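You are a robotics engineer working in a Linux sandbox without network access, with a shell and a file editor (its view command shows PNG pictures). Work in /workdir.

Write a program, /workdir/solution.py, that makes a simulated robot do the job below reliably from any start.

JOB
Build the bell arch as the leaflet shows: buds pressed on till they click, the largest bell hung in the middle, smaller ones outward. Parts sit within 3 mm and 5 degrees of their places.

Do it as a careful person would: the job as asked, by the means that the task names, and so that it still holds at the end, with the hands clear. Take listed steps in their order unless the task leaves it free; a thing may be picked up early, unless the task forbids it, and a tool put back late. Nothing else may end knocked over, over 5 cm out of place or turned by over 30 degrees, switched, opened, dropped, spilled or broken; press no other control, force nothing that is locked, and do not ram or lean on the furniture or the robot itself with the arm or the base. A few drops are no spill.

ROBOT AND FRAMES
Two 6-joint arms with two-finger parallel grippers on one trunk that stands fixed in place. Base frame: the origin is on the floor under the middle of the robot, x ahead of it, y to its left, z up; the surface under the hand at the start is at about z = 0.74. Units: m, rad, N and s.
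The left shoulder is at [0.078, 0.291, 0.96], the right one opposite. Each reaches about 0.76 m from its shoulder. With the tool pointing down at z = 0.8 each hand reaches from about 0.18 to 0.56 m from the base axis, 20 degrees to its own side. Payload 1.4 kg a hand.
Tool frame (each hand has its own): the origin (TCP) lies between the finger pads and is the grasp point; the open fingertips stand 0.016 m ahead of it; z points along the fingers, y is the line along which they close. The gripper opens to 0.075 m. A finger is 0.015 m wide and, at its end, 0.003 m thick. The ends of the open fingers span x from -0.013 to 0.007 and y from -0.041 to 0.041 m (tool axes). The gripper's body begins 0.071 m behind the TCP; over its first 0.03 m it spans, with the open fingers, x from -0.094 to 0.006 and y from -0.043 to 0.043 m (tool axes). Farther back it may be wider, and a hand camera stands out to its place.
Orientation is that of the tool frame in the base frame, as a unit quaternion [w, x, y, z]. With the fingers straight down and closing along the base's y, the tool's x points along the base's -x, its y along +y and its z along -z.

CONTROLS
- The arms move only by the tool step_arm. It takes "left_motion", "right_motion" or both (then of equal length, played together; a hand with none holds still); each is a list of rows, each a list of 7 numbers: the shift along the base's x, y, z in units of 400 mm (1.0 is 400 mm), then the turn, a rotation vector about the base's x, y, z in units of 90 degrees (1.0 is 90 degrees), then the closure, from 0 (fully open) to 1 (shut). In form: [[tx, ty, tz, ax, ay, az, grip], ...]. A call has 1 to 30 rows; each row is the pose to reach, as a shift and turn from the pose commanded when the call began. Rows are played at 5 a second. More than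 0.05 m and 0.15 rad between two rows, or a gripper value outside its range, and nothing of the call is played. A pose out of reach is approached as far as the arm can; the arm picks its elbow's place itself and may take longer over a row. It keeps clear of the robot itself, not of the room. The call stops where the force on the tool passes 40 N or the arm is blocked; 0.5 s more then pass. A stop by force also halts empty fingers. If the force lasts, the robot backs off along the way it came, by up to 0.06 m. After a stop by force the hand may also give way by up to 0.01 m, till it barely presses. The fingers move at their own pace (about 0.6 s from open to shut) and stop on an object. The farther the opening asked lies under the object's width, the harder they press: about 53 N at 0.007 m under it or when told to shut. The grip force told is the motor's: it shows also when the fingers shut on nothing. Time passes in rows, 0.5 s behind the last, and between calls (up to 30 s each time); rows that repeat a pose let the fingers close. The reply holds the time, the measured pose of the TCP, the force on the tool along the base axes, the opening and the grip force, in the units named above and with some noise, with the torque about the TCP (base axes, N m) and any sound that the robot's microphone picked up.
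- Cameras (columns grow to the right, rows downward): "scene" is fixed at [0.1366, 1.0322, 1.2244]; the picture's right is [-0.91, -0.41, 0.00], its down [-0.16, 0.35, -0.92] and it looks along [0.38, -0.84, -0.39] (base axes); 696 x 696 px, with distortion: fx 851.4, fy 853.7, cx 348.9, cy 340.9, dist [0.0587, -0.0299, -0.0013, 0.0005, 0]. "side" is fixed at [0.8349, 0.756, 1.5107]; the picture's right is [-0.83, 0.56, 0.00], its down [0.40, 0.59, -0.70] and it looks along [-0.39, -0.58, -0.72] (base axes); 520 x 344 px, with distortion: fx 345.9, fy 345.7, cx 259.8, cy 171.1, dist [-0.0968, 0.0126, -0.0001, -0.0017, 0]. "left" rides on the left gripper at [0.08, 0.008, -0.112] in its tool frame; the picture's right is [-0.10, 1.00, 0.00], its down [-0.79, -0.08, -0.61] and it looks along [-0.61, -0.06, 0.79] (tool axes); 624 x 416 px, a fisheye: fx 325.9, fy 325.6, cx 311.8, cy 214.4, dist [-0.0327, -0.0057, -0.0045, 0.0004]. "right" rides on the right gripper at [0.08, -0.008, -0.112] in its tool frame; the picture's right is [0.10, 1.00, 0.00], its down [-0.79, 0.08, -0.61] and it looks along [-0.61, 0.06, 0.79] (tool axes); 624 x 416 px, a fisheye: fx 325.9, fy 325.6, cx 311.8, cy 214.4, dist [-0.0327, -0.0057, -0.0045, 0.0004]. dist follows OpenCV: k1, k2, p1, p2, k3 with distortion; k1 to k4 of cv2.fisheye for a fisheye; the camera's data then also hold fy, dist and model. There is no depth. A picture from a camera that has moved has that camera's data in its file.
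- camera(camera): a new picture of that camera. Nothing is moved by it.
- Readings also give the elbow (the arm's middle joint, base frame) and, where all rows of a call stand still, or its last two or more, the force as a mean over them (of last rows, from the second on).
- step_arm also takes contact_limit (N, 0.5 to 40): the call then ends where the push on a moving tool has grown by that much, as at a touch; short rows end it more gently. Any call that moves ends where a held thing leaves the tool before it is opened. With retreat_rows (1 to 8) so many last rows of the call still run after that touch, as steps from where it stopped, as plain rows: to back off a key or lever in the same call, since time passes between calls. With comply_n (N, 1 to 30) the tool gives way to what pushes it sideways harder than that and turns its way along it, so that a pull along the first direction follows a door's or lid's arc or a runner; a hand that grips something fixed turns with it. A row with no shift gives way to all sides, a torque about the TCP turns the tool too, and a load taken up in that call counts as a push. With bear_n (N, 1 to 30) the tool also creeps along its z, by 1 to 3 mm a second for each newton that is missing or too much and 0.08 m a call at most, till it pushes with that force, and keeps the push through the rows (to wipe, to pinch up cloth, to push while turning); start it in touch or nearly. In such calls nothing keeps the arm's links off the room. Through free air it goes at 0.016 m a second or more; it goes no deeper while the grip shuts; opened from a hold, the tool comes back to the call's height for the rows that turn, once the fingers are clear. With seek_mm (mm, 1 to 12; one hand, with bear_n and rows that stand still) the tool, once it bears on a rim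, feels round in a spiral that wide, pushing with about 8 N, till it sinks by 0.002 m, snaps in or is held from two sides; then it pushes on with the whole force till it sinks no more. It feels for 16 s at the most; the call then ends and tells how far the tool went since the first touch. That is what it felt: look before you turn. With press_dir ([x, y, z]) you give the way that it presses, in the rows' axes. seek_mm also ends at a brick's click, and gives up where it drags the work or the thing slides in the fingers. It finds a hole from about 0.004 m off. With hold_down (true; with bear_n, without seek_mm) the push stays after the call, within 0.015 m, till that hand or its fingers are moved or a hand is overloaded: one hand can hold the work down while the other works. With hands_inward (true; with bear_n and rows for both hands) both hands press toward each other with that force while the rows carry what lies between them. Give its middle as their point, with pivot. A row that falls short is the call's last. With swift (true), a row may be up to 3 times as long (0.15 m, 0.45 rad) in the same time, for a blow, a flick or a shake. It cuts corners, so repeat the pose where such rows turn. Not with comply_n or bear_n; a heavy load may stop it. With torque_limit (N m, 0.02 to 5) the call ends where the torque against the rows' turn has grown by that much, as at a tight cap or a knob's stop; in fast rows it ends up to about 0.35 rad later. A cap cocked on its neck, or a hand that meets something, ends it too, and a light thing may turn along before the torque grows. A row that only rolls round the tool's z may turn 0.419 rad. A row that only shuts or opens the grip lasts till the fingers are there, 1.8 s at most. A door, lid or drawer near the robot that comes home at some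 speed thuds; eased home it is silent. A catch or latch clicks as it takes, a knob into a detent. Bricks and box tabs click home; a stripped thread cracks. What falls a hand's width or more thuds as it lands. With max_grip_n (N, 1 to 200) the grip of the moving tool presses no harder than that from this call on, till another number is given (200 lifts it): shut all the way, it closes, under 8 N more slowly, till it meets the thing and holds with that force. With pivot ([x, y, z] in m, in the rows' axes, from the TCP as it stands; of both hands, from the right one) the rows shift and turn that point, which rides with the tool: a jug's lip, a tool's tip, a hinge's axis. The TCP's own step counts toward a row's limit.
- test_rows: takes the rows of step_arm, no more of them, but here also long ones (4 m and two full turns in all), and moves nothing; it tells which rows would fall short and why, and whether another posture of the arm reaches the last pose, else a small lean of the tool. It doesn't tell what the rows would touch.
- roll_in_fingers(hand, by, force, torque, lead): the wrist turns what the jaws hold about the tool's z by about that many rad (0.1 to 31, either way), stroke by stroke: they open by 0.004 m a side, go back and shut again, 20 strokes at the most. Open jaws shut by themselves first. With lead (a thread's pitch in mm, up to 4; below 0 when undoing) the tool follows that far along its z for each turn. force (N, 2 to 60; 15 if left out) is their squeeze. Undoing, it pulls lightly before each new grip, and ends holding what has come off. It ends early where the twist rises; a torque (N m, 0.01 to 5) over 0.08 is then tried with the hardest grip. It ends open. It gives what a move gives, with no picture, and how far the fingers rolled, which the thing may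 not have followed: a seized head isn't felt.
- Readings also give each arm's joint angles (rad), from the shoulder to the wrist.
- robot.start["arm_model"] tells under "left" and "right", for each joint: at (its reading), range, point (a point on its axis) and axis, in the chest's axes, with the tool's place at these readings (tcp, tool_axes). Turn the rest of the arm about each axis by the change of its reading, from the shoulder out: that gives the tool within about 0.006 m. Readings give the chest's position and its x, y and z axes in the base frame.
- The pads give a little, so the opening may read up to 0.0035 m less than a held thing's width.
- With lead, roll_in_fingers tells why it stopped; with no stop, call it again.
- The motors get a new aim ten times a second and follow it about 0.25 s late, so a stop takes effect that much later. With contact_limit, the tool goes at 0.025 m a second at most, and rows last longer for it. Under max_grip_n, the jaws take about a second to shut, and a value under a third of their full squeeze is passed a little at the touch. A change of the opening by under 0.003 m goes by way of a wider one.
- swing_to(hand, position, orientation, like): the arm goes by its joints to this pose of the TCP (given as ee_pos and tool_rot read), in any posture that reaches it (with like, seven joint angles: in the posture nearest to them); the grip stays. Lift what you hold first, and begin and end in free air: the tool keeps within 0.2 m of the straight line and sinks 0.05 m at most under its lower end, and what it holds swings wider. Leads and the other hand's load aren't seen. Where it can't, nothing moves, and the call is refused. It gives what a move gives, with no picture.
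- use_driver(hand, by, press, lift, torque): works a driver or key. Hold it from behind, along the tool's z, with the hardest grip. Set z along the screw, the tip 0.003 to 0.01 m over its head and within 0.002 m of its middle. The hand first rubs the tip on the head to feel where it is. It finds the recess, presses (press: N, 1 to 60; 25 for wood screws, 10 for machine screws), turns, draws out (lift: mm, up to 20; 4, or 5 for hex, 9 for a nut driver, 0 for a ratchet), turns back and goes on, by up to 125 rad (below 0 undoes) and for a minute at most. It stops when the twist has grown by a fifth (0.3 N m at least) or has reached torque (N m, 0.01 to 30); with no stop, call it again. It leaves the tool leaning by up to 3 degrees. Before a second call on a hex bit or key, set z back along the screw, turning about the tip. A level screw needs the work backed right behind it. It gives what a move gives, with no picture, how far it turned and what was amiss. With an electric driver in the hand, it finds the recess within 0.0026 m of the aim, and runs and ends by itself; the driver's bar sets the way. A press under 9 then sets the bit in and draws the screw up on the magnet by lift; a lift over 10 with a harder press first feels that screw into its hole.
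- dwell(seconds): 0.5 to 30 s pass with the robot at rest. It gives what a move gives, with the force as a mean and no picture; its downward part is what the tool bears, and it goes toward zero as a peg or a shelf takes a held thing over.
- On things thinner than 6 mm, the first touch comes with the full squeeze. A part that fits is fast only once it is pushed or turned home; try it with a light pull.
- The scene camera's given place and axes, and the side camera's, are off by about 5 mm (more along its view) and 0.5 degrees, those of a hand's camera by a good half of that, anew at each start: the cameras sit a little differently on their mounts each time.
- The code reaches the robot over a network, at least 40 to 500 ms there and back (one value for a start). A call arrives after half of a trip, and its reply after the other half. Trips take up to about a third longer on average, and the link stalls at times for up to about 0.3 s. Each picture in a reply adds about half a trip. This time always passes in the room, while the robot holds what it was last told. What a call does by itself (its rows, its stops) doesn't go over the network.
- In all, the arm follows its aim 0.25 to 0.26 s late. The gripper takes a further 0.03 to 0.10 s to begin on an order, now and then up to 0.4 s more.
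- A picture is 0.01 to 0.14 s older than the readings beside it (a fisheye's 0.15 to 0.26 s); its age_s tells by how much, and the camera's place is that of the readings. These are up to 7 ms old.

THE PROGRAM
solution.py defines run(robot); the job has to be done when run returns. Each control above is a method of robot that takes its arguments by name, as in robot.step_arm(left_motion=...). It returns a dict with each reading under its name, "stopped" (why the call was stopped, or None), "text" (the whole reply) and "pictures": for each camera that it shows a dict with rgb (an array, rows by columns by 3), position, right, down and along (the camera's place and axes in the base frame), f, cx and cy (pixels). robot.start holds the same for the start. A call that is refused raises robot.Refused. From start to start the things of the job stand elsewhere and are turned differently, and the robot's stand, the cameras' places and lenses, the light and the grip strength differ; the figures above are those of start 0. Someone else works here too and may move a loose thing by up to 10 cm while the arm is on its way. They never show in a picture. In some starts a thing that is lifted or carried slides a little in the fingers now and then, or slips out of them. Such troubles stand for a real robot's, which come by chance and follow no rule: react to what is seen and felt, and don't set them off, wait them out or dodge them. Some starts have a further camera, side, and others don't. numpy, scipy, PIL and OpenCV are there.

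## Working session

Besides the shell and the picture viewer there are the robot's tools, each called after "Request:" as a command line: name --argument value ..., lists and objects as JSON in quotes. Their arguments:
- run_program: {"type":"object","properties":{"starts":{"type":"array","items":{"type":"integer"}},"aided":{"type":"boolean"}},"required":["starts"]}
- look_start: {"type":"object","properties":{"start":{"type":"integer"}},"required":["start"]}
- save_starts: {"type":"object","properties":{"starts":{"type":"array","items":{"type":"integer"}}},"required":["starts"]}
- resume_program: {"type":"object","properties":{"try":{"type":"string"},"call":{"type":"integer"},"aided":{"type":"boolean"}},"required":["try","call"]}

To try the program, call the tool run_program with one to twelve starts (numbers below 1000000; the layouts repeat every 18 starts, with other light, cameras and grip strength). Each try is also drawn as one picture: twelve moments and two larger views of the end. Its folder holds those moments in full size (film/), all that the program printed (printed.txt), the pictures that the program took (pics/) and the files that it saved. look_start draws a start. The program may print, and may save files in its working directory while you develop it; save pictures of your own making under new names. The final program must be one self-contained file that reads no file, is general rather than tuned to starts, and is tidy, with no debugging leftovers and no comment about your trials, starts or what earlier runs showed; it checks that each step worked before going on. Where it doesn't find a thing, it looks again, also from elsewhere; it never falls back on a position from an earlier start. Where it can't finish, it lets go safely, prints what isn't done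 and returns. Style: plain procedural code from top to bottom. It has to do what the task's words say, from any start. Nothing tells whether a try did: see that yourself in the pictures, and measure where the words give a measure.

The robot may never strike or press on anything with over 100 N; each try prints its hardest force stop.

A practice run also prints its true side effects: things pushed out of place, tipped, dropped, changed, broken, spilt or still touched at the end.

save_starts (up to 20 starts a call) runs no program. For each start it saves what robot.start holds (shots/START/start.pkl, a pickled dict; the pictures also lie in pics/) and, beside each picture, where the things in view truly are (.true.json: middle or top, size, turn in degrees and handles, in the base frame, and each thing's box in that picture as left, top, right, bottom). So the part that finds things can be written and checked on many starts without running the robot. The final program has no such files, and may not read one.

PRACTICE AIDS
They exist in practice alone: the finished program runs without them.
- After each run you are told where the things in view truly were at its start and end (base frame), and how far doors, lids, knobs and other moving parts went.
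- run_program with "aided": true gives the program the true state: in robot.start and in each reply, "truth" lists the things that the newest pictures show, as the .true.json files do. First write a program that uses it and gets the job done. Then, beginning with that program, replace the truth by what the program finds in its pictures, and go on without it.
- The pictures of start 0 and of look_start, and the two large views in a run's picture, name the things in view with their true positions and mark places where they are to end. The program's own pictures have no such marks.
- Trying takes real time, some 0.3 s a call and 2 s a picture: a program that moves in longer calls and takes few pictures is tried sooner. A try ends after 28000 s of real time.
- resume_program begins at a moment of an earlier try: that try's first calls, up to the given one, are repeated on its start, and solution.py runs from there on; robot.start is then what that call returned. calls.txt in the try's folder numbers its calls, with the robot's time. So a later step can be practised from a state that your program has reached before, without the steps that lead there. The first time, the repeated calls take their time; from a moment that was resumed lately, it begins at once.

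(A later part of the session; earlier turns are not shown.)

```bash
cd /workdir && cat src/65_find.py; cat dev/lib.py dev/proxy.py dev/t53.py dev/top.py dev/t24.py; cat tmp/layouts.txt | head -40
```

```text
# ---------------------------------------------------------------- finding the things

KIT = {"plinth": 1, "lintel": 1, "post": 2, "bud": 2, "large": 1, "medium": 2, "small": 2, "tiny": 2}
MIDDLE = {"plinth": 20, "lintel": 15, "post": 80, "bud": 15, "large": 18, "medium": 15, "small": 13, "tiny": 11, "leaflet": 0}


def new_thing(kind, T):
    return SimpleNamespace(kind=kind, T=T, placed=False, match=0.0, moves=0)


def things_of(job, kind):
    return [thing for thing in job.things if thing.kind == kind]


def others(job, *some):
    return [thing for thing in job.things if not any(thing is one for one in some)]


def middle_of(thing):
    return apply(thing.T, MIDDLE[thing.kind] * MM * UP)


def on_board(job, points, margin=0.0):
    return np.all(np.abs(apply(inverse(job.board), points)[..., :2]) < np.array(FELT_HALF) * MM + 0.005 + margin, -1)


def ground_height(job, points):
    height = np.where(on_board(job, points), FELT_TOP, TABLE_TOP)
    for plinth in things_of(job, "plinth"):
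        over = np.all(np.abs(apply(inverse(plinth.T), points)[..., :2]) < np.array(PLINTH_TOP) * MM / 2, -1)
        height = np.where(over, plinth.T[2, 3] + 0.035, height)
    return height


def screens(job, view, thing):
    """The fingers, the robot's stand and the other things, in the camera's frame."""
    back = inverse(view["T"])
    return view["fingers"] + [(job.shapes["stand"], back)] + [(job.shapes[other.kind], back @ other.T) for other in others(job, thing)]


def best_views(views, point, count):
    """Near views from differing directions that have this point in their clear part."""
    showing, chosen = [view for view in views if pick(view["clear"], pixels_of(view, point))], []

    def cost(view):
        ray = view["T"][:3, 3] - point
        likeness = max([unit(ray) @ unit(other["T"][:3, 3] - point) for other in chosen] + [0.8])
        return np.linalg.norm(ray) + likeness

    while showing and len(chosen) < count:
        chosen.append(showing.pop(int(np.argmin([cost(view) for view in showing]))))
    return chosen


def match_shape(job, thing, T, views, spread, reaches=(8, 4, 2), guesses=0, spacing=3.0):
    """Fit a thing's pose to some views, starting from T. Each view's aim may be a little off."""
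    pivot = MIDDLE[thing.kind] * MM * UP
    backs = [inverse(view["T"]) for view in views]
    wobble = [0.003] * 2 * len(views) if len(views) > 1 else []

    def place(x):
        moved, aims = nudged(T, x, pivot), np.r_[x[6:], 0, 0].reshape(-1, 2)
        return [frame(turn(0, a) @ turn(1, b)) @ back @ moved for back, (a, b) in zip(backs, aims)]

    targets = [(view, job.shapes[thing.kind], screens(job, view, thing)) for view in views]
    found = fit(targets, place, np.r_[spread, wobble], reaches=reaches, guesses=guesses, spacing=spacing)
    return dict(found, T=nudged(T, found["x"], pivot), kind=thing.kind)


def best_match(tries):
    return max(tries, key=lambda found: found["match"], default=None)


def find_leaflet(job, views):
    points = ground_points(TABLE_TOP + 0.01)
    paper, _ = votes(views, points, lambda view: (1 - view["stuff"][..., WOOD]) * (view["rgb"][..., 2] > 0.6 * np.percentile(view["rgb"][..., 2], 97)))
    paper *= ~on_board(job, points, 0.01) & (points[..., 0] > job.board[0, 3]) & on_board(job, points, 0.25)
    front = (paper > 0.3) * (np.cumsum(paper > 0.3, 0) * GROUND_CELL < 0.05)
    leaflet, tries = new_thing("leaflet", None), []
    for _, x, y, yaw in best_rectangles(front, np.array([0.025, LEAFLET[0] * MM / 2]), np.arange(-30, 31, 5) * DEG, 0.05)[:4]:
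        T = flat_frame(x, y, TABLE_TOP, yaw) @ frame(p=(-0.025, 0, 0))
        facing = [view for view in views if view["T"][0, 3] < T[0, 3]]
        tries.append(match_shape(job, leaflet, T, facing, [0.03, 0.04, 1e-4, 1e-4, 1e-4, 0.1], (40, 20, 8, 4), 300, 8.0))
    leaflet.T = max(tries, key=lambda found: found["match"] * found["count"])["T"]
    job.things.append(leaflet)


def find_long_thing(job, views, kind):
    """The plinth or the lintel, from a bar of rosewood in the ground map."""
    half, height, stances = {"plinth": ((0.056, 0.2), 0.778, [frame()]),
                             "lintel": ((0.016, 0.19), 0.778, [frame(p=(0, 0, 0.006)), frame(turn(1, np.pi / 2), (-0.011, 0, 0.011))])}[kind]
    points = ground_points(height)
    wood, _ = votes(views, points, lambda view: view["rosewood"])
    for other in job.things:
        if other.kind in ("plinth", "leaflet"):
            local, shape = apply(inverse(other.T), points)[..., :2], job.shapes[other.kind]
            wood[np.all((local > shape["low"][:2]) & (local < shape["high"][:2]), -1)] = 0
    thing, tries = new_thing(kind, None), []
    for _, x, y, yaw in best_rectangles(wood, np.array(half), np.arange(0, 180, 3) * DEG, 0.015)[:2]:
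        near = sorted(views, key=lambda view: np.linalg.norm(view["T"][:2, 3] - (x - 0.1, y)))[:7]
        for T in (flat_frame(x, y, FELT_TOP, yaw + flip) @ stance for flip in (0, np.pi) for stance in stances):
            spread = [0.008, 0.01, 0.004] + list(0.04 * np.abs(T[:3, 0]) + 0.04 * np.abs(T[:3, 1]) + 0.03 * UP)
            tries.append(match_shape(job, thing, T, near, spread, (14, 8, 4, 2), 200, 5.0))
    for shift in 0.007 * circle(1, 4)[0]:
        T = best_match(tries)["T"] @ frame(p=shift)
        tries.append(match_shape(job, thing, T, near, [0.003] * 3 + [0.01] * 3, (4, 3, 2), 0, 5.0))
    if best_match(tries)["match"] > 0.4:
        add_thing(job, best_match(tries))


def without_known_wood(job, view):
    """The view with the wooden things that are known already taken out of its clear part."""
    wood = np.zeros(view["clear"].shape, np.uint8)
    for thing in things_of(job, "plinth") + things_of(job, "lintel") + things_of(job, "post"):
        skin = job.shapes[thing.kind]["skin"]
        for piece in (skin[np.abs(skin[:, 1] - y) < 0.06] for y in np.unique(np.round(skin[:, 1], 1))):
            cv2.fillConvexPoly(wood, cv2.convexHull(pixels_of(view, apply(thing.T, piece)).astype(np.int32)), 1)
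    return dict(view, clear=view["clear"] & ((wood == 0) | (view["stuff"][..., BRASS] > 0.5)))


def find_standing_posts(job, views):
    """Posts on their pegs, from slim columns of rosewood."""
    points = np.array([ground_points(height) for height in (0.795, 0.82, 0.845)])
    wood = votes([without_known_wood(job, view) for view in views], points, lambda view: view["rosewood"])[0]
    column = np.sort([cv2.GaussianBlur(layer, (0, 0), 1.5) - 0.8 * cv2.blur(layer, (15, 15)) for layer in wood], 0)[:2].mean(0)
    column *= on_board(job, points[0], 0.3)
    for _ in range(8):
        spot = points[0][np.unravel_index(np.argmax(column), column.shape)]
        column[np.linalg.norm(points[0] - spot, axis=-1) < 0.025] = 0
        T = flat_frame(*spot[:2], ground_height(job, spot), 0.0)
        near = best_views(views, apply(T, 0.08 * UP), 4)
        if near and "post" in missing(job):
            found = match_shape(job, new_thing("post", None), T, near, resting_spread(T, 0.008), (12, 6, 3, 2), 100)
            if found["match"] > 0.45 and found["count"] > 60:
                add_thing(job, found)


def stances_of(kind):
    """Ways in which a small thing may stand, lie or lean, with a cost for the rarer ones."""
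    lying = 105 if kind in BELLS else 90
    step = 5 if kind == "post" else 15
    tilts = [(0, 0.0)] + [(tilt, 0.25) for tilt in (35, 50, 65, 78, 130)] + [(lying, 0.0)]
    turns = [(turn(2, yaw) @ turn(1, tilt * DEG), cost) for tilt, cost in tilts for yaw in np.arange(0, 360 if tilt else 1, step) * DEG]
    return np.array([R for R, _ in turns]), np.array([cost for _, cost in turns])


def rough_poses(job, views, kind, eye, ray):
    """The poses with their brass on this ray whose volume the views fill best with the right colour."""
    shape, (R, cost) = job.shapes[kind], stances_of(kind)
    brass = (np.mean(POST_BAND) if kind == "post" else MIDDLE[kind] + 2) * MM * UP
    above = ((brass - shape["skin"]) @ R[:, 2].T).max(0)
    poses, costs = [], []
    for ground in (TABLE_TOP, FELT_TOP, FELT_TOP + 0.035):
        spot = eye + ray * ((ground + above - eye[2]) / ray[2])[:, None]
        spot += (0.011 if kind == "post" else 0.0) * unit(ray * [1, 1, 0]) * np.abs(R[:, 2, 2:])
        beside = spot[:, None] + 0.012 * circle(1, 4)[0]
        keep = np.any(np.abs(ground_height(job, beside) - ground) < 0.01, 1)
        poses.append(frame(R, spot - R @ brass)[keep])
        costs.append(cost[keep])
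    poses, costs = np.concatenate(poses), np.concatenate(costs)
    if not len(poses):
        return []
    points = shape["core"] @ poses[:, :3, :3].transpose(0, 2, 1) + poses[:, None, :3, 3]
    if kind == "post":
        flanks = points + 0.022 * unit(np.cross(poses[:, None, :3, 2], ray)) * np.sign(shape["core"][:, :1])
        score = (votes(views, points, lambda view: view["rosewood"])[0] - votes(views, flanks, lambda view: view["rosewood"])[0]).mean(1)
    else:
        filled, weight = votes(views, points, lambda view: view["stuff"][..., BRASS])
        score = ((2 * filled - 1) * np.minimum(weight / 0.2, 1)).mean(1)
    score, standing = score - 0.3 * costs, poses[:, 2, 2] > 0.99
    best = [np.flatnonzero(group)[np.argmax(score[group])] for group in (standing, ~standing & (costs == 0), costs > 0) if group.any()]
    return [(score[k] * shape["area"], kind, poses[k]) for k in best if score[k] > 0.05]


def resting_spread(T, shift, yaw=0.2):
    """How far a resting thing's pose may be off: one that stands can hardly tilt."""
    tilt = 0.008 if T[2, 2] > 0.99 else 0.12
    return [shift, shift, 0.002, tilt, tilt, yaw]


def settled_match(job, thing, T, views, shift, reaches, guesses):
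    """Fit a thing that rests on something. Poses in which it could not rest by itself count for less."""
    found = match_shape(job, thing, T, views, resting_spread(T, shift), reaches, guesses)
    T = found["T"]
    if 0.95 < T[2, 2] < 0.995:
        upright = nudged(T, np.r_[0, 0, 0, np.cross(T[:3, 2], UP)], MIDDLE[thing.kind] * MM * UP)
        return best_match([dict(found, match=found["match"] - 0.05), match_shape(job, thing, upright, views, resting_spread(upright, shift), reaches)])
    return dict(found, match=found["match"] - 0.04 * (not (T[2, 2] > 0.99 or -0.35 < T[2, 2] < 0.1)))


def turn_ring(job, thing, found, views):
    """Try a bell's ring in all directions and keep the best."""
    turned = [found["T"] @ frame(turn(2, yaw)) for yaw in np.arange(0, 180, 30) * DEG]
    return best_match([settled_match(job, thing, T, views, 0.002, (4, 2, 2), 0) for T in turned])


def identify(job, views, view, pixel, kinds):
    """The small thing that best explains a patch of brass at this pixel, or None."""
    eye, ray = view["T"][:3, 3], view["T"][:3, :3] @ pixel_ray(view["lens"], pixel)
    spot = eye + ray * (FELT_TOP + 0.01 - eye[2]) / ray[2]
    near = [view] + [other for other in best_views(views, spot, 4) if other is not view][:3]
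    rough = sorted((guess for kind in kinds for guess in rough_poses(job, near, kind, eye, ray)), key=lambda guess: -guess[0])
    rough = [guess for guess in rough if guess[1] != "post"][:7] + [guess for guess in rough if guess[1] == "post"]
    tries = [settled_match(job, new_thing(kind, None), T, near, 0.005, (10, 5, 3, 2), 100) for _, kind, T in rough]
    tries = sorted((found for found in tries if found["count"] > 25), key=lambda found: -found["match"])[:2]
    tries = [turn_ring(job, new_thing(found["kind"], None), found, near) if found["kind"] in BELLS and found["match"] > 0.3 else found
             for found in tries]
    return best_match(tries)


def brass_patches(job, view):
    """Middles and sizes (square mm) of the patches of brass that may lie on the table."""
    count, _, stats, middles = cv2.connectedComponentsWithStats(((view["stuff"][..., BRASS] > 0.5) & view["clear"]).astype(np.uint8))
    for pixel, area in zip(middles[1:], stats[1:, cv2.CC_STAT_AREA]):
        ray = view["T"][:3, :3] @ pixel_ray(view["lens"], pixel)
        distance = (FELT_TOP + 0.01 - view["T"][2, 3]) / min(ray[2], -1e-3)
        size = area * (distance / view["lens"]["f"] / MM) ** 2
        spot = view["T"][:3, 3] + distance * ray
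        if area > 12 and 50 < size < 4000 and distance < 0.75 and on_board(job, spot, 0.3):
            yield distance, pixel, spot


def explained(job, view, spot):
    """Whether a known thing lies on the way from the camera to this spot."""
    point = apply(inverse(view["T"]), spot)[None]
    return any(hidden(point * (1.0 if thing.kind == "leaflet" else 1.12), job.shapes[thing.kind], inverse(view["T"]) @ thing.T, 1)[0]
               for thing in job.things if thing.kind != "plinth")


def missing(job):
    return [kind for kind, count in KIT.items() if len(things_of(job, kind)) < count]


def add_thing(job, found):
    thing = new_thing(found["kind"], found["T"])
    thing.match = found["match"]
    apart = all(np.linalg.norm(middle_of(other) - middle_of(thing)) > 0.02 for other in job.things)
    x, y, z = apply(inverse(things_of(job, "leaflet")[0].T), middle_of(thing)) / MM
    printed = abs(y) < LEAFLET[0] / 2 and x > z * LEAFLET[1] / LEAFLET[2] - 6
    if apart and not printed and thing.kind in missing(job):
        job.things.append(thing)


def find_things(job, views):
    """Add to the known things those of the missing ones that these views show."""
    for kind in ("plinth", "lintel"):
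        if kind in missing(job):
            find_long_thing(job, views, kind)
    if "post" in missing(job):
        find_standing_posts(job, views)
    views = [without_known_wood(job, view) for view in views]
    patches = sorted(((*patch, view) for view in views for patch in brass_patches(job, view)), key=lambda patch: patch[0])
    doubtful = []
    for _, pixel, spot, view in patches:
        if set(missing(job)) - {"plinth", "lintel"} and not explained(job, view, spot):
            found = identify(job, views, view, pixel, list(KIT)[2:])
            if found and found["match"] > 0.5:
                add_thing(job, found)
            elif found and found["match"] > (0.3 if found["kind"] == "post" else 0.38):
                doubtful.append(found)
    for found in sorted(doubtful, key=lambda found: -found["match"]):
        add_thing(job, found)
import glob,os,sys,time,pickle
os.environ.setdefault('OMP_NUM_THREADS','1')
sys.path.insert(0,'/workdir/dev')
for _f in sorted(glob.glob('/workdir/src/*.py')): exec(compile(open(_f).read(),_f,'exec'))
from util import sheet
from proxy import read
np.set_printoptions(precision=2,suppress=True,linewidth=170)
COL=[(0,255,0),(0,255,255),(255,255,0),(255,0,255),(255,128,0),(120,120,255),(255,0,0)]
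def draw(view,items,K=2,crop=None,flip=True):
    im=cv2.resize((255*(view['rgb'].clip(0,255)/255.)**0.75).astype(np.uint8),None,fx=K,fy=K,interpolation=cv2.INTER_CUBIC); allp=[]
    for shape,T,screens in items:
        P,N,st,px=visible_outline(view,shape,T,screens); allp.append(px)
        for u,s in zip(px,st): cv2.circle(im,tuple(int(v) for v in (u+0.5)*K),0 if K<3 else 1,COL[s],-1)
    if crop:
        p=allp[0]; c=((p.min(0)+p.max(0))/2*K).astype(int) if len(p) else np.array([300,200])*K
        im=np.pad(im,((crop,crop),(crop,crop),(0,0)))[c[1]+crop//2:c[1]+crop//2+crop,c[0]+crop//2:c[0]+crop//2+crop]
    return im[::-1,::-1] if flip and view['lens']['model']=='fisheye' else im
def kind_of(name): return [k for k in ('large','medium','small','tiny','bud','post','lintel','plinth','board','leaflet') if k in name][0]
import pickle,time,traceback
class Proxy:
    def __init__(s,robot):
        s._r=robot; s.start=robot.start; s.Refused=robot.Refused; s.n=0; s.f=open('log.pk','wb'); s.note('start',{},robot.start); s.t0=time.time(); s.clock=0; s.npic=0
    def note(s,name,kw,r): pickle.dump((name,kw,r),s.f); s.f.flush()
    def __getattr__(s,name):
        def call(**kw):
            s.n+=1
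            r=getattr(s._r,name)(**kw); s.note(name,kw,{k:v for k,v in r.items() if k!='text'}); s.clock=r.get('clock',s.clock); s.npic+=name=='camera'
            return r
        return call
def read(run):
    out=[]
    with open(f'/workdir/runs/{run}/log.pk','rb') as f:
        while True:
            try: out.append(pickle.load(f))
            except EOFError: return out
from rv import *
def rel(run,a,b,kind):
    R=Run(run); out=[]
    for n in R.views:
        if a<=n<=b and R.views[n]['by'][-1]=='line_up':
            v=R.views[n]; job=SimpleNamespace(**v['after']); arm=job.arms[v['hand']]
            tr=R.truth(n); pl=[t for t in tr if 'plinth' in t['name']]; hs=[t for t in tr if kind in t['name']]
            if not pl or not hs: continue
            T=arm.held.T; mid=apply(T,(0,0,.0894)); h=min(hs,key=lambda t:np.linalg.norm(t['centre']-mid)); P=things_of(job,'plinth')[0].T
            out.append((n,(mid-h['centre'])*1000,(apply(P,(0,0,.0175))-pl[0]['centre'])*1000,h['tilt'],np.arccos(T[2,2])/DEG,arm.held.match))
    for o in out[::max(len(out)//5,1)]: print(run,o[0],'post err',o[1].round(1),'plinth err',o[2].round(1),'tilt',o[3],round(o[4],1),'m',round(o[5],2))
    return R
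R=rel('009_start3',70,249,'post'); rel('009_start3',442,517,'post'); rel('009_start11',99,166,'post'); rel('009_start0',138,300,'post')
ns=[n for n in R.views if 70<n<249 and R.views[n]['by'][-1]=='line_up']
ims=[R.pic(n,2,size=700,centre=(312,175)) for n in (ns[1],ns[5])]
R=Run('009_start1'); R.ls(256,315)
ims+=[R.pic(n,3,size=350,centre=middle_of([t for t in R.job(n,True)[0].things if t.kind=='large'][0])) for n in [n for n in R.views if 257<=n<=297][:8]]
sheet([ims[0],ims[1],np.vstack([np.hstack(ims[2:4]),np.hstack(ims[4:6])]),np.vstack([np.hstack(ims[6:8]),np.hstack(ims[8:10])])],'a',2,1)
R.moves(259,273)
from rv import *
GR={k:grips_of(k) for k in list(KIT)[1:]}
def load_world(n):
    job=SimpleNamespace(shapes=SH,grips=GR,refused=[],reserved=[],early=False); job.arms,job.board,job.things=pickle.load(open(f'../tmp/world{n}.pkl','rb'))
    for t in job.things: vars(t).update({k:v for k,v in vars(new_thing(t.kind,t.T)).items() if k not in vars(t)})
    return job
def top(job,label='',extra=(),K=520):
    im=np.full((int(.75*K),int(1.35*K),3),(190,150,110),np.uint8)
    def px(p): p=np.atleast_2d(p); return np.c_[(.85-p[:,1])*K,(.87-p[:,0])*K].astype(np.int32)
    def poly(T,x,y,c,fill=True):
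        P=px(apply(T,[(a*x,b*y,0) for a,b in((1,1),(1,-1),(-1,-1),(-1,1))])); cv2.fillPoly(im,[P],c) if fill else cv2.polylines(im,[P],True,c)
    poly(job.board,.16,.43,(90,110,170)); poly(frame(),.162,.48,(60,60,60))
    for s in(1,-1):
        poly(job.board@frame(p=(.1,s*.26,0)),.02,.02,(160,110,60)); poly(job.board@frame(p=(-.0655,s*.1,0)),.015,.005,(160,110,60))
        for r in(.535,.655): cv2.circle(im,tuple(px(np.array([.06,s*.3,0]))[0].tolist()),int(r*K),(220,220,220))
    for t in job.things:
        c={'plinth':(90,30,20),'lintel':(130,40,30),'post':(20,20,20),'leaflet':(255,255,255),'bud':(255,120,0)}.get(t.kind,(255,230,0))
        if t.kind=='plinth':
            poly(t.T,.05,.195,c); [cv2.circle(im,tuple(px(apply(t.T,(.018,s*.165,0)))[0].tolist()),4,(0,0,0),-1) for s in(1,-1)]; continue
        for p in px(apply(t.T,SH[t.kind]['spots'][::2])): cv2.circle(im,tuple(p.tolist()),0,c)
    for T,x,y in extra: poly(T,x,y,(0,255,0),False)
    cv2.putText(im,str(label),(4,16),0,.6,(0,0,0),2); return im
if __name__=='__main__': sheet([top(load_world(int(a)),a) for a in sys.argv[1:]],'a',2,1)
from top import *
def label(m):
    g=m.grip; return f"{m.thing.kind[:2]}{'' if m.spot.goal else '~' if m.spot.T[2,2]>.9 else '_'}{m.hand[0].upper()}{g.name[0]}{g.tilt}"+(f'p{m.pitch:.0f}' if m.pitch else '')+(f'({m.risk:.1f})' if m.risk>.6 else '')
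def simulate(n,job=None,until=None):
    job=job or load_world(n); out=[]; t0=time.time()
    for kind in STEPS:
        if kind==until: return job
        for it in range(12):
            if all(t.placed for t in things_of(job,kind)): break
            m=(kind in STEPS[:2] and plan_fetch(job)) or plan_move(job,kind)
            if m is None:
                t=[t for t in things_of(job,kind) if not t.placed][0]; g=goals_of(job,kind)[0]
                out.append(f'{kind}:FAIL(take{np.isfinite(choices(job,t,lying_at(t.T)).risks).sum()},leave{np.isfinite(choices(job,t,g).risks).sum()})'); t.T,t.placed,t.slot=g.T,True,g.slot; continue
            out.append(label(m)); m.thing.T=m.spot.T; m.thing.moves+=1
            if m.spot.goal: m.thing.placed,m.thing.slot=True,m.spot.slot
    print(n,f'{time.time()-t0:.0f}s',*out,flush=True)
if __name__=='__main__':
    for n in [int(a) for a in sys.argv[1:]]: simulate(n)
[(696, 696, 3), (696, 696, 3), (696, 696, 3), (696, 696, 3), (696, 696, 3), (696, 696, 3), (696, 696, 3), (696, 696, 3), (696, 696, 3), (696, 696, 3), (696, 696, 3), (696, 696, 3), (696, 696, 3), (696, 696, 3), (696, 696, 3), (696, 696, 3), (696, 696, 3), (696, 696, 3)]
--- 0 [0.1366, 1.0322, 1.2244] ['000_scene.png', '000_left.png', '000_right.png', '000_side.png']
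   blue felt board    [0.411, 0.198, 0.755] [0.86, 0.32, 0.031] -90.0 0
   brass bud          [0.282, -0.159, 0.778] [0.022, 0.022, 0.041] -107.0 0
   brass bud          [0.555, 0.435, 0.778] [0.022, 0.022, 0.041] 67.0 0
   large brass bell   [0.446, 0.565, 0.789] [0.043, 0.043, 0.061] -78.0 0
   lintel             [0.326, 0.198, 0.799] [0.37, 0.061, 0.064] -90.0 0
   medium brass bell  [0.419, 0.445, 0.786] [0.036, 0.036, 0.055] -21.0 0
   medium brass bell  [0.627, -0.156, 0.75] [0.036, 0.036, 0.055] 82.0 106
   rosewood plinth    [0.481, 0.198, 0.775] [0.39, 0.1, 0.035] -90.0 0
   small brass bell   [0.363, -0.058, 0.783] [0.03, 0.03, 0.05] 144.0 0
   small brass bell   [0.633, 0.5, 0.748] [0.03, 0.03, 0.05] -94.0 104
   tiny brass bell    [0.311, -0.052, 0.78] [0.024, 0.024, 0.045] -90.0 0
   tiny brass bell    [0.343, -0.231, 0.78] [0.024, 0.024, 0.045] 163.0 0
   turned post        [0.398, -0.205, 0.847] [0.03, 0.029, 0.179] -97.0 0
   turned post        [0.562, 0.586, 0.847] [0.03, 0.029, 0.179] -155.0 0
--- 1 [0.1723, -0.7521, 1.2075] ['000_scene.png', '000_left.png', '000_right.png', '000_side.png']
   blue felt board    [0.376, 0.076, 0.755] [0.86, 0.32, 0.031] -87.0 0
   brass bud          [0.234, 0.307, 0.778]  89.0 0
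   brass bud          [0.282, -0.324, 0.778]  61.0 0
   large brass bell   [0.577, 0.35, 0.752]  75.0 107
   lintel             [0.292, 0.039, 0.79] [0.37, 0.061, 0.064] 93.0 0
   medium brass bell  [0.264, 0.414, 0.786]  -101.0 0
   medium brass bell  [0.417, -0.296, 0.786]  168.0 0
   rosewood plinth    [0.446, 0.08, 0.775] [0.39, 0.1, 0.035] -87.0 0
   small brass bell   [0.346, 0.446, 0.783]  -150.0 0
   small brass bell   [0.592, -0.063, 0.748]  -98.0 106
   tiny brass bell    [0.301, -0.189, 0.78]  151.0 0
   tiny brass bell    [0.362, -0.299, 0.78]  160.0 0
   turned post        [0.428, 0.489, 0.847] [0.03, 0.029, 0.179] -4.0 0
   turned post        [0.525, -0.202, 0.847] [0.03, 0.029, 0.179] 152.0 0
--- 2 [-0.186, 1.045, 1.1662] ['000_scene.png', '000_left.png', '000_right.png', '000_side.png']
   blue felt board    [0.374, 0.21, 0.755] [0.86, 0.32, 0.031] -90.0 0
   brass bud          [0.426, 0.548, 0.778]  46.0 0
   brass bud          [0.568, -0.093, 0.75]  76.0 95
   large brass bell   [0.457, 0.701, 0.752]  -4.0 107
   lintel             [0.29, 0.209, 0.799] [0.37, 0.061, 0.064] -90.0 0
   medium brass bell  [0.347, 0.562, 0.786]  -80.0 0
   medium brass bell  [0.492, -0.192, 0.786]  3.0 0
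   rosewood plinth    [0.459, 0.2, 0.775] [0.39, 0.1, 0.035] 101.0 0
```

```bash
cd /workdir && ls runs/009_start3; grep -v "^  home" runs/009_start3/printed.txt | head -60 | cut -c1-170; echo ----; head -40 runs/009_start11/printed.txt | cut -c1-170
```

```text
calls.txt
film
film.png
log.pk
pics
printed.txt
solution.py
state249.pkl
state28.pkl
state423.pkl
state442.pkl
state517.pkl
state534.pkl
state564.pkl
state588.pkl
state619.pkl
state638.pkl
state647.pkl
state674.pkl
state697.pkl
state70.pkl
state707.pkl
state717.pkl
state728.pkl
state739.pkl
state750.pkl
state760.pkl
state771.pkl
state782.pkl
state793.pkl
state804.pkl
state815.pkl
state826.pkl
state836.pkl
state846.pkl
state857.pkl
state868.pkl
state879.pkl
state890.pkl
state901.pkl
state911.pkl
state921.pkl
state932.pkl
state943.pkl
state954.pkl
state964.pkl
state975.pkl
state986.pkl
state997.pkl
found [('lea', 0), ('pli', 68), ('lin', 63), ('pos', 59), ('lar', 53), ('tin', 59), ('bud', 61), ('med', 52), ('bud', 60), ('sma', 51), ('sma', 54), ('tin', 61), ('med', 
#28 t48 r132 post goal -1 right pin 20 p0.0 m0.1 from [297. -50. 839.]
  take [ 0.3 -0.2  0.9] 8.6 0.57
  lower 0 0 False [-2.1 -1.4 -1. ] [-5.8 -3.  10.5] []
  lower 1 0 False [-2.9 -1.4 -1. ] [-3.4 -4.2 11.7] []
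  lower -1 0 True [1.8 0.8 5.1] [-0.7  0.4  1.4] []
  down 1.0
  check post 0.61 213 [-0.7 -1.1  1.3] [-0.   0.3  0. ]
#70 t127 r266 post goal 1 left belly 65 p0.0 m0.7 from [529. 243. 755.]
  take [-0.7 -0.2 -1.4] 25.4 0.44
  lower 0 0 False [-3.9  8.  -0.2] [-3.1  1.7  8.5] []
  lower 1 0 False [0.1 4.5 1.2] [-2.4  0.9  8.8] []
  lower -1 0 False [-0.6  3.9  0.8] [-3.3 -0.3  7.9] []
  lower 2 0 False [-2.5  4.   0.3] [-3.2  1.5 10.2] []
  lower -2 0 True [ 0.2 -0.4  6.2] [-0.3 -1.8  3.1] []
  lower 0 1 False [-3.5  5.6  0.6] [-3.5  1.4  8.7] []
  lower 0 -1 False [-0.9  3.2  0.9] [-4.1  0.8  7.3] []
  lower 1 1 False [-1.2  5.6  0.3] [-2.2  1.1  7.9] []
  lower -1 -1 False [0.1 2.9 1.4] [-2.5  0.7  8. ] []
  lower 1 -1 False [-4.3  3.1  0.1] [-2.   0.3  9.4] []
  lower -1 1 False [-0.2  2.9  1.2] [-3.5 -0.6 10.1] []
  lower 3 0 False [-1.7  4.5  0.1] [-1.5  2.3  8.2] []
  lower -3 0 False [-3.2 -0.3  1.3] [-5.8  0.5 15.1] []
  lower 0 0 False [-2.4  3.4  0.3] [-4.3  1.1 12. ] []
  failed 0.0253 []
#249 t386 r746 post goal 1 left belly 65 p0.0 m1.0 from [521. 239. 759.]
  take [ 0.3 -2.5 -1.1] 25.4 0.46
  lower 0 0 False [-1.4  9.8 -0. ] [-4.9 -0.6  8.2] []
  lower 1 0 False [-1.5  6.9 -0.2] [-4.2 -0.4  8. ] []
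  lower -1 0 False [0.4 6.9 1. ] [-3.  -0.6  8.7] []
  lower 2 0 False [-2.5  9.   0.4] [-3.2 -0.5  8.2] []
  lower -2 0 False [1.9 4.9 0.5] [-1.9  0.6  7.2] []
  lower 0 1 False [-1.4 11.1  0.2] [-2.8 -0.3  9. ] []
  lower 0 -1 False [ 1.2  8.4 -0.8] [-2.8  0.5  7.3] []
  lower 1 1 False [ 0.8 11.5 -0.6] [-2.8 -0.5  8.8] []
  lower -1 -1 False [ 2.1  7.6 -0.5] [-2.6 -1.6  7.7] []
  lower 1 -1 False [ 0.5 10.7 -0.1] [-2.7 -0.7  7. ] []
  lower -1 1 False [1.3 5.8 0.7] [0.  0.7 6.5] []
  lower 3 0 False [-0.4  8.4 -1.3] [ 1.1  3.5 12.1] []
  failed 0.0253 []
#423 t641 r1223 post rest left belly 86 p0.0 m1.2 from [523. 240. 757.]
  take [0.2 0.5 1.6] 25.4 0.47
#442 t675 r1280 post goal 1 left belly 58 p0.0 m0.5 from [316. 331. 776.]
  take [-0.5  0.8  0.3] 25.3 0.69
  lower 0 0 False [-7.3  6.1 -0.9] [-3.8  2.5  9.6] []
  lower 1 0 False [-6.5  4.6  0. ] [-3.8  0.2  8.8] []
  lower -1 0 False [-6.3  5.3 -0.7] [-3.9  0.4  9.2] []
  lower 2 0 False [-4.3  3.9  0.6] [-3.   0.4  8.9] []
  lower -2 0 True [ 0.8 -0.1  6. ] [ 1.2 -1.6  4. ] []
  down -0.4
  check post 0.77 194 [-2.7  2.5 -0.3] [0.1 0.  0. ]
#517 t778 r1503 lintel rest left crest 0 p0.0 m0.5 from [248.  61. 785.]
  take [ 0.  -0.2  0.9] 7.7 0.66
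#534 t812 r1550 lintel goal 0 left hooks 28 p0.0 m0.4 from [368. 108. 814.]
  take [-0.1  0.1 -1. ] 46.7 0.49
  lower 0 0 True [-1.3 -0.4 12.7] [ 0.7 -1.5  0.3] []
  down 1.5
  check lintel 0.54 660 [ 0.5  0.3 -0.5] [-0.2 -1.  -0. ]
#564 t858 r1624 bud goal -1 right base 30 p0.0 m0.2 from [ 481. -264.  755.]
  take [-0.1 -0.2 -1. ] 20.6 0.41
----
found [('lea', 0), ('pli', 71), ('lin', 62), ('med', 56), ('sma', 56), ('tin', 53), ('bud', 56), ('med', 55), ('lar', 57), ('pos', 52), ('sma', 53), ('tin', 58), ('bud', 
#28 t45 r136 post goal 1 left pin 20 p0.0 m0.1 from [531. 204. 820.]
  take [-0.8  0.1  0.1] 8.7 0.49
  lower 0 0 False [0.3 0.1 2.1] [-4.7  1.6  4.7] []
  lower 1 0 False [-0.5  0.1  2. ] [-4.6  0.4  7.6] []
  lower -1 0 True [ 0.4 -1.1 11.8] [-3.3 -0.3 -0.2] []
  home -1.5 [-0.8  0.2  1.5] [ 4.8 -1.4  3.6]
  down -0.4
  check post 0.55 194 [-0.7  0.7  0.1] [-0.1  0.2  0. ]
#74 t134 r274 post rest right belly 107 p0.0 m1.1 from [ 639. -188.  754.]
  take [ 1.   0.7 -1.1] 25.3 0.42
#99 t176 r321 post goal -1 right belly 65 p0.0 m0.5 from [ 386. -282.  776.]
  take [-0.2 -1.  -0.7] 25.3 0.68
  lower 0 0 False [-5.7 -2.8 -0. ] [-4.9 -2.9  7.7] []
  lower 1 0 False [-5.9 -2.5  0.4] [-3.7 -2.1  7.6] []
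  lower -1 0 False [-5.2 -5.   0.4] [-2.6 -1.1  6.1] []
  lower 2 0 False [-5.5 -3.8 -0.3] [-2.4 -0.4  6.6] []
  lower -2 0 True [-0.9 -0.1 10. ] [-1.6 -1.1  3. ] []
  home 1.1 [-2.9 -1.  -1.1] [ 0.  -0.1  4.2]
  down 0.2
  check post 0.73 213 [-3.1 -2.7  0.3] [-0.3  0.6  0. ]
#166 t265 r500 lintel rest left crest 0 p0.0 m0.6 from [260.   6. 777.]
  take [-0.6 -0.1  0. ] 7.6 0.61
#184 t302 r556 lintel rest left crest 0 p0.0 m0.4 from [440.  47. 812.]
  take [-0.2  0.9 -0.2] 7.6 0.5
#204 t340 r622 lintel goal 0 left hooks 35 p0.0 m0.2 from [415.  50. 812.]
  take [-1.2 -0.4 -0.6] 46.7 0.49
  lower 0 0 True [ 0.2  0.4 13.7] [-2.9  2.6 -2.2] []
  home 4.6 [ 3.  -0.8 -3.2] [ 5.9 -4.  -1.8]
  home -0.5 [-3.8 -0.   0.7] [-0.1 -0.2  5.1]
  down 1.3
  check lintel 0.6 621 [ 0.9  0.2 -0.4] [-0.1 -0.4 -0. ]
#242 t394 r722 bud goal -1 right base 30 p0.0 m0.2 from [ 340. -339.  771.]
  take [-1.6  0.2 -0. ] 20.7 0.67
  lower 0 0 True [0.6 0.4 9. ] [-2.4 -0.7 -0.1] []
  check bud 0.62 88 [ 0.6 -0.9  0.9] [-0.  -0.1  0. ]
#270 t439 r805 bud goal 1 left base 30 p0.0 m0.2 from [256. 418. 773.]
#273 t447 r814 bud goal 1 left base 30 p0.0 m0.2 from [255. 420. 773.]
  take [-2.8 -0.3 -0.9] 20.7 0.7
  lower 0 0 True [-0.6  0.1  4.9] [-4.7  1.7 -1.4] []
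```

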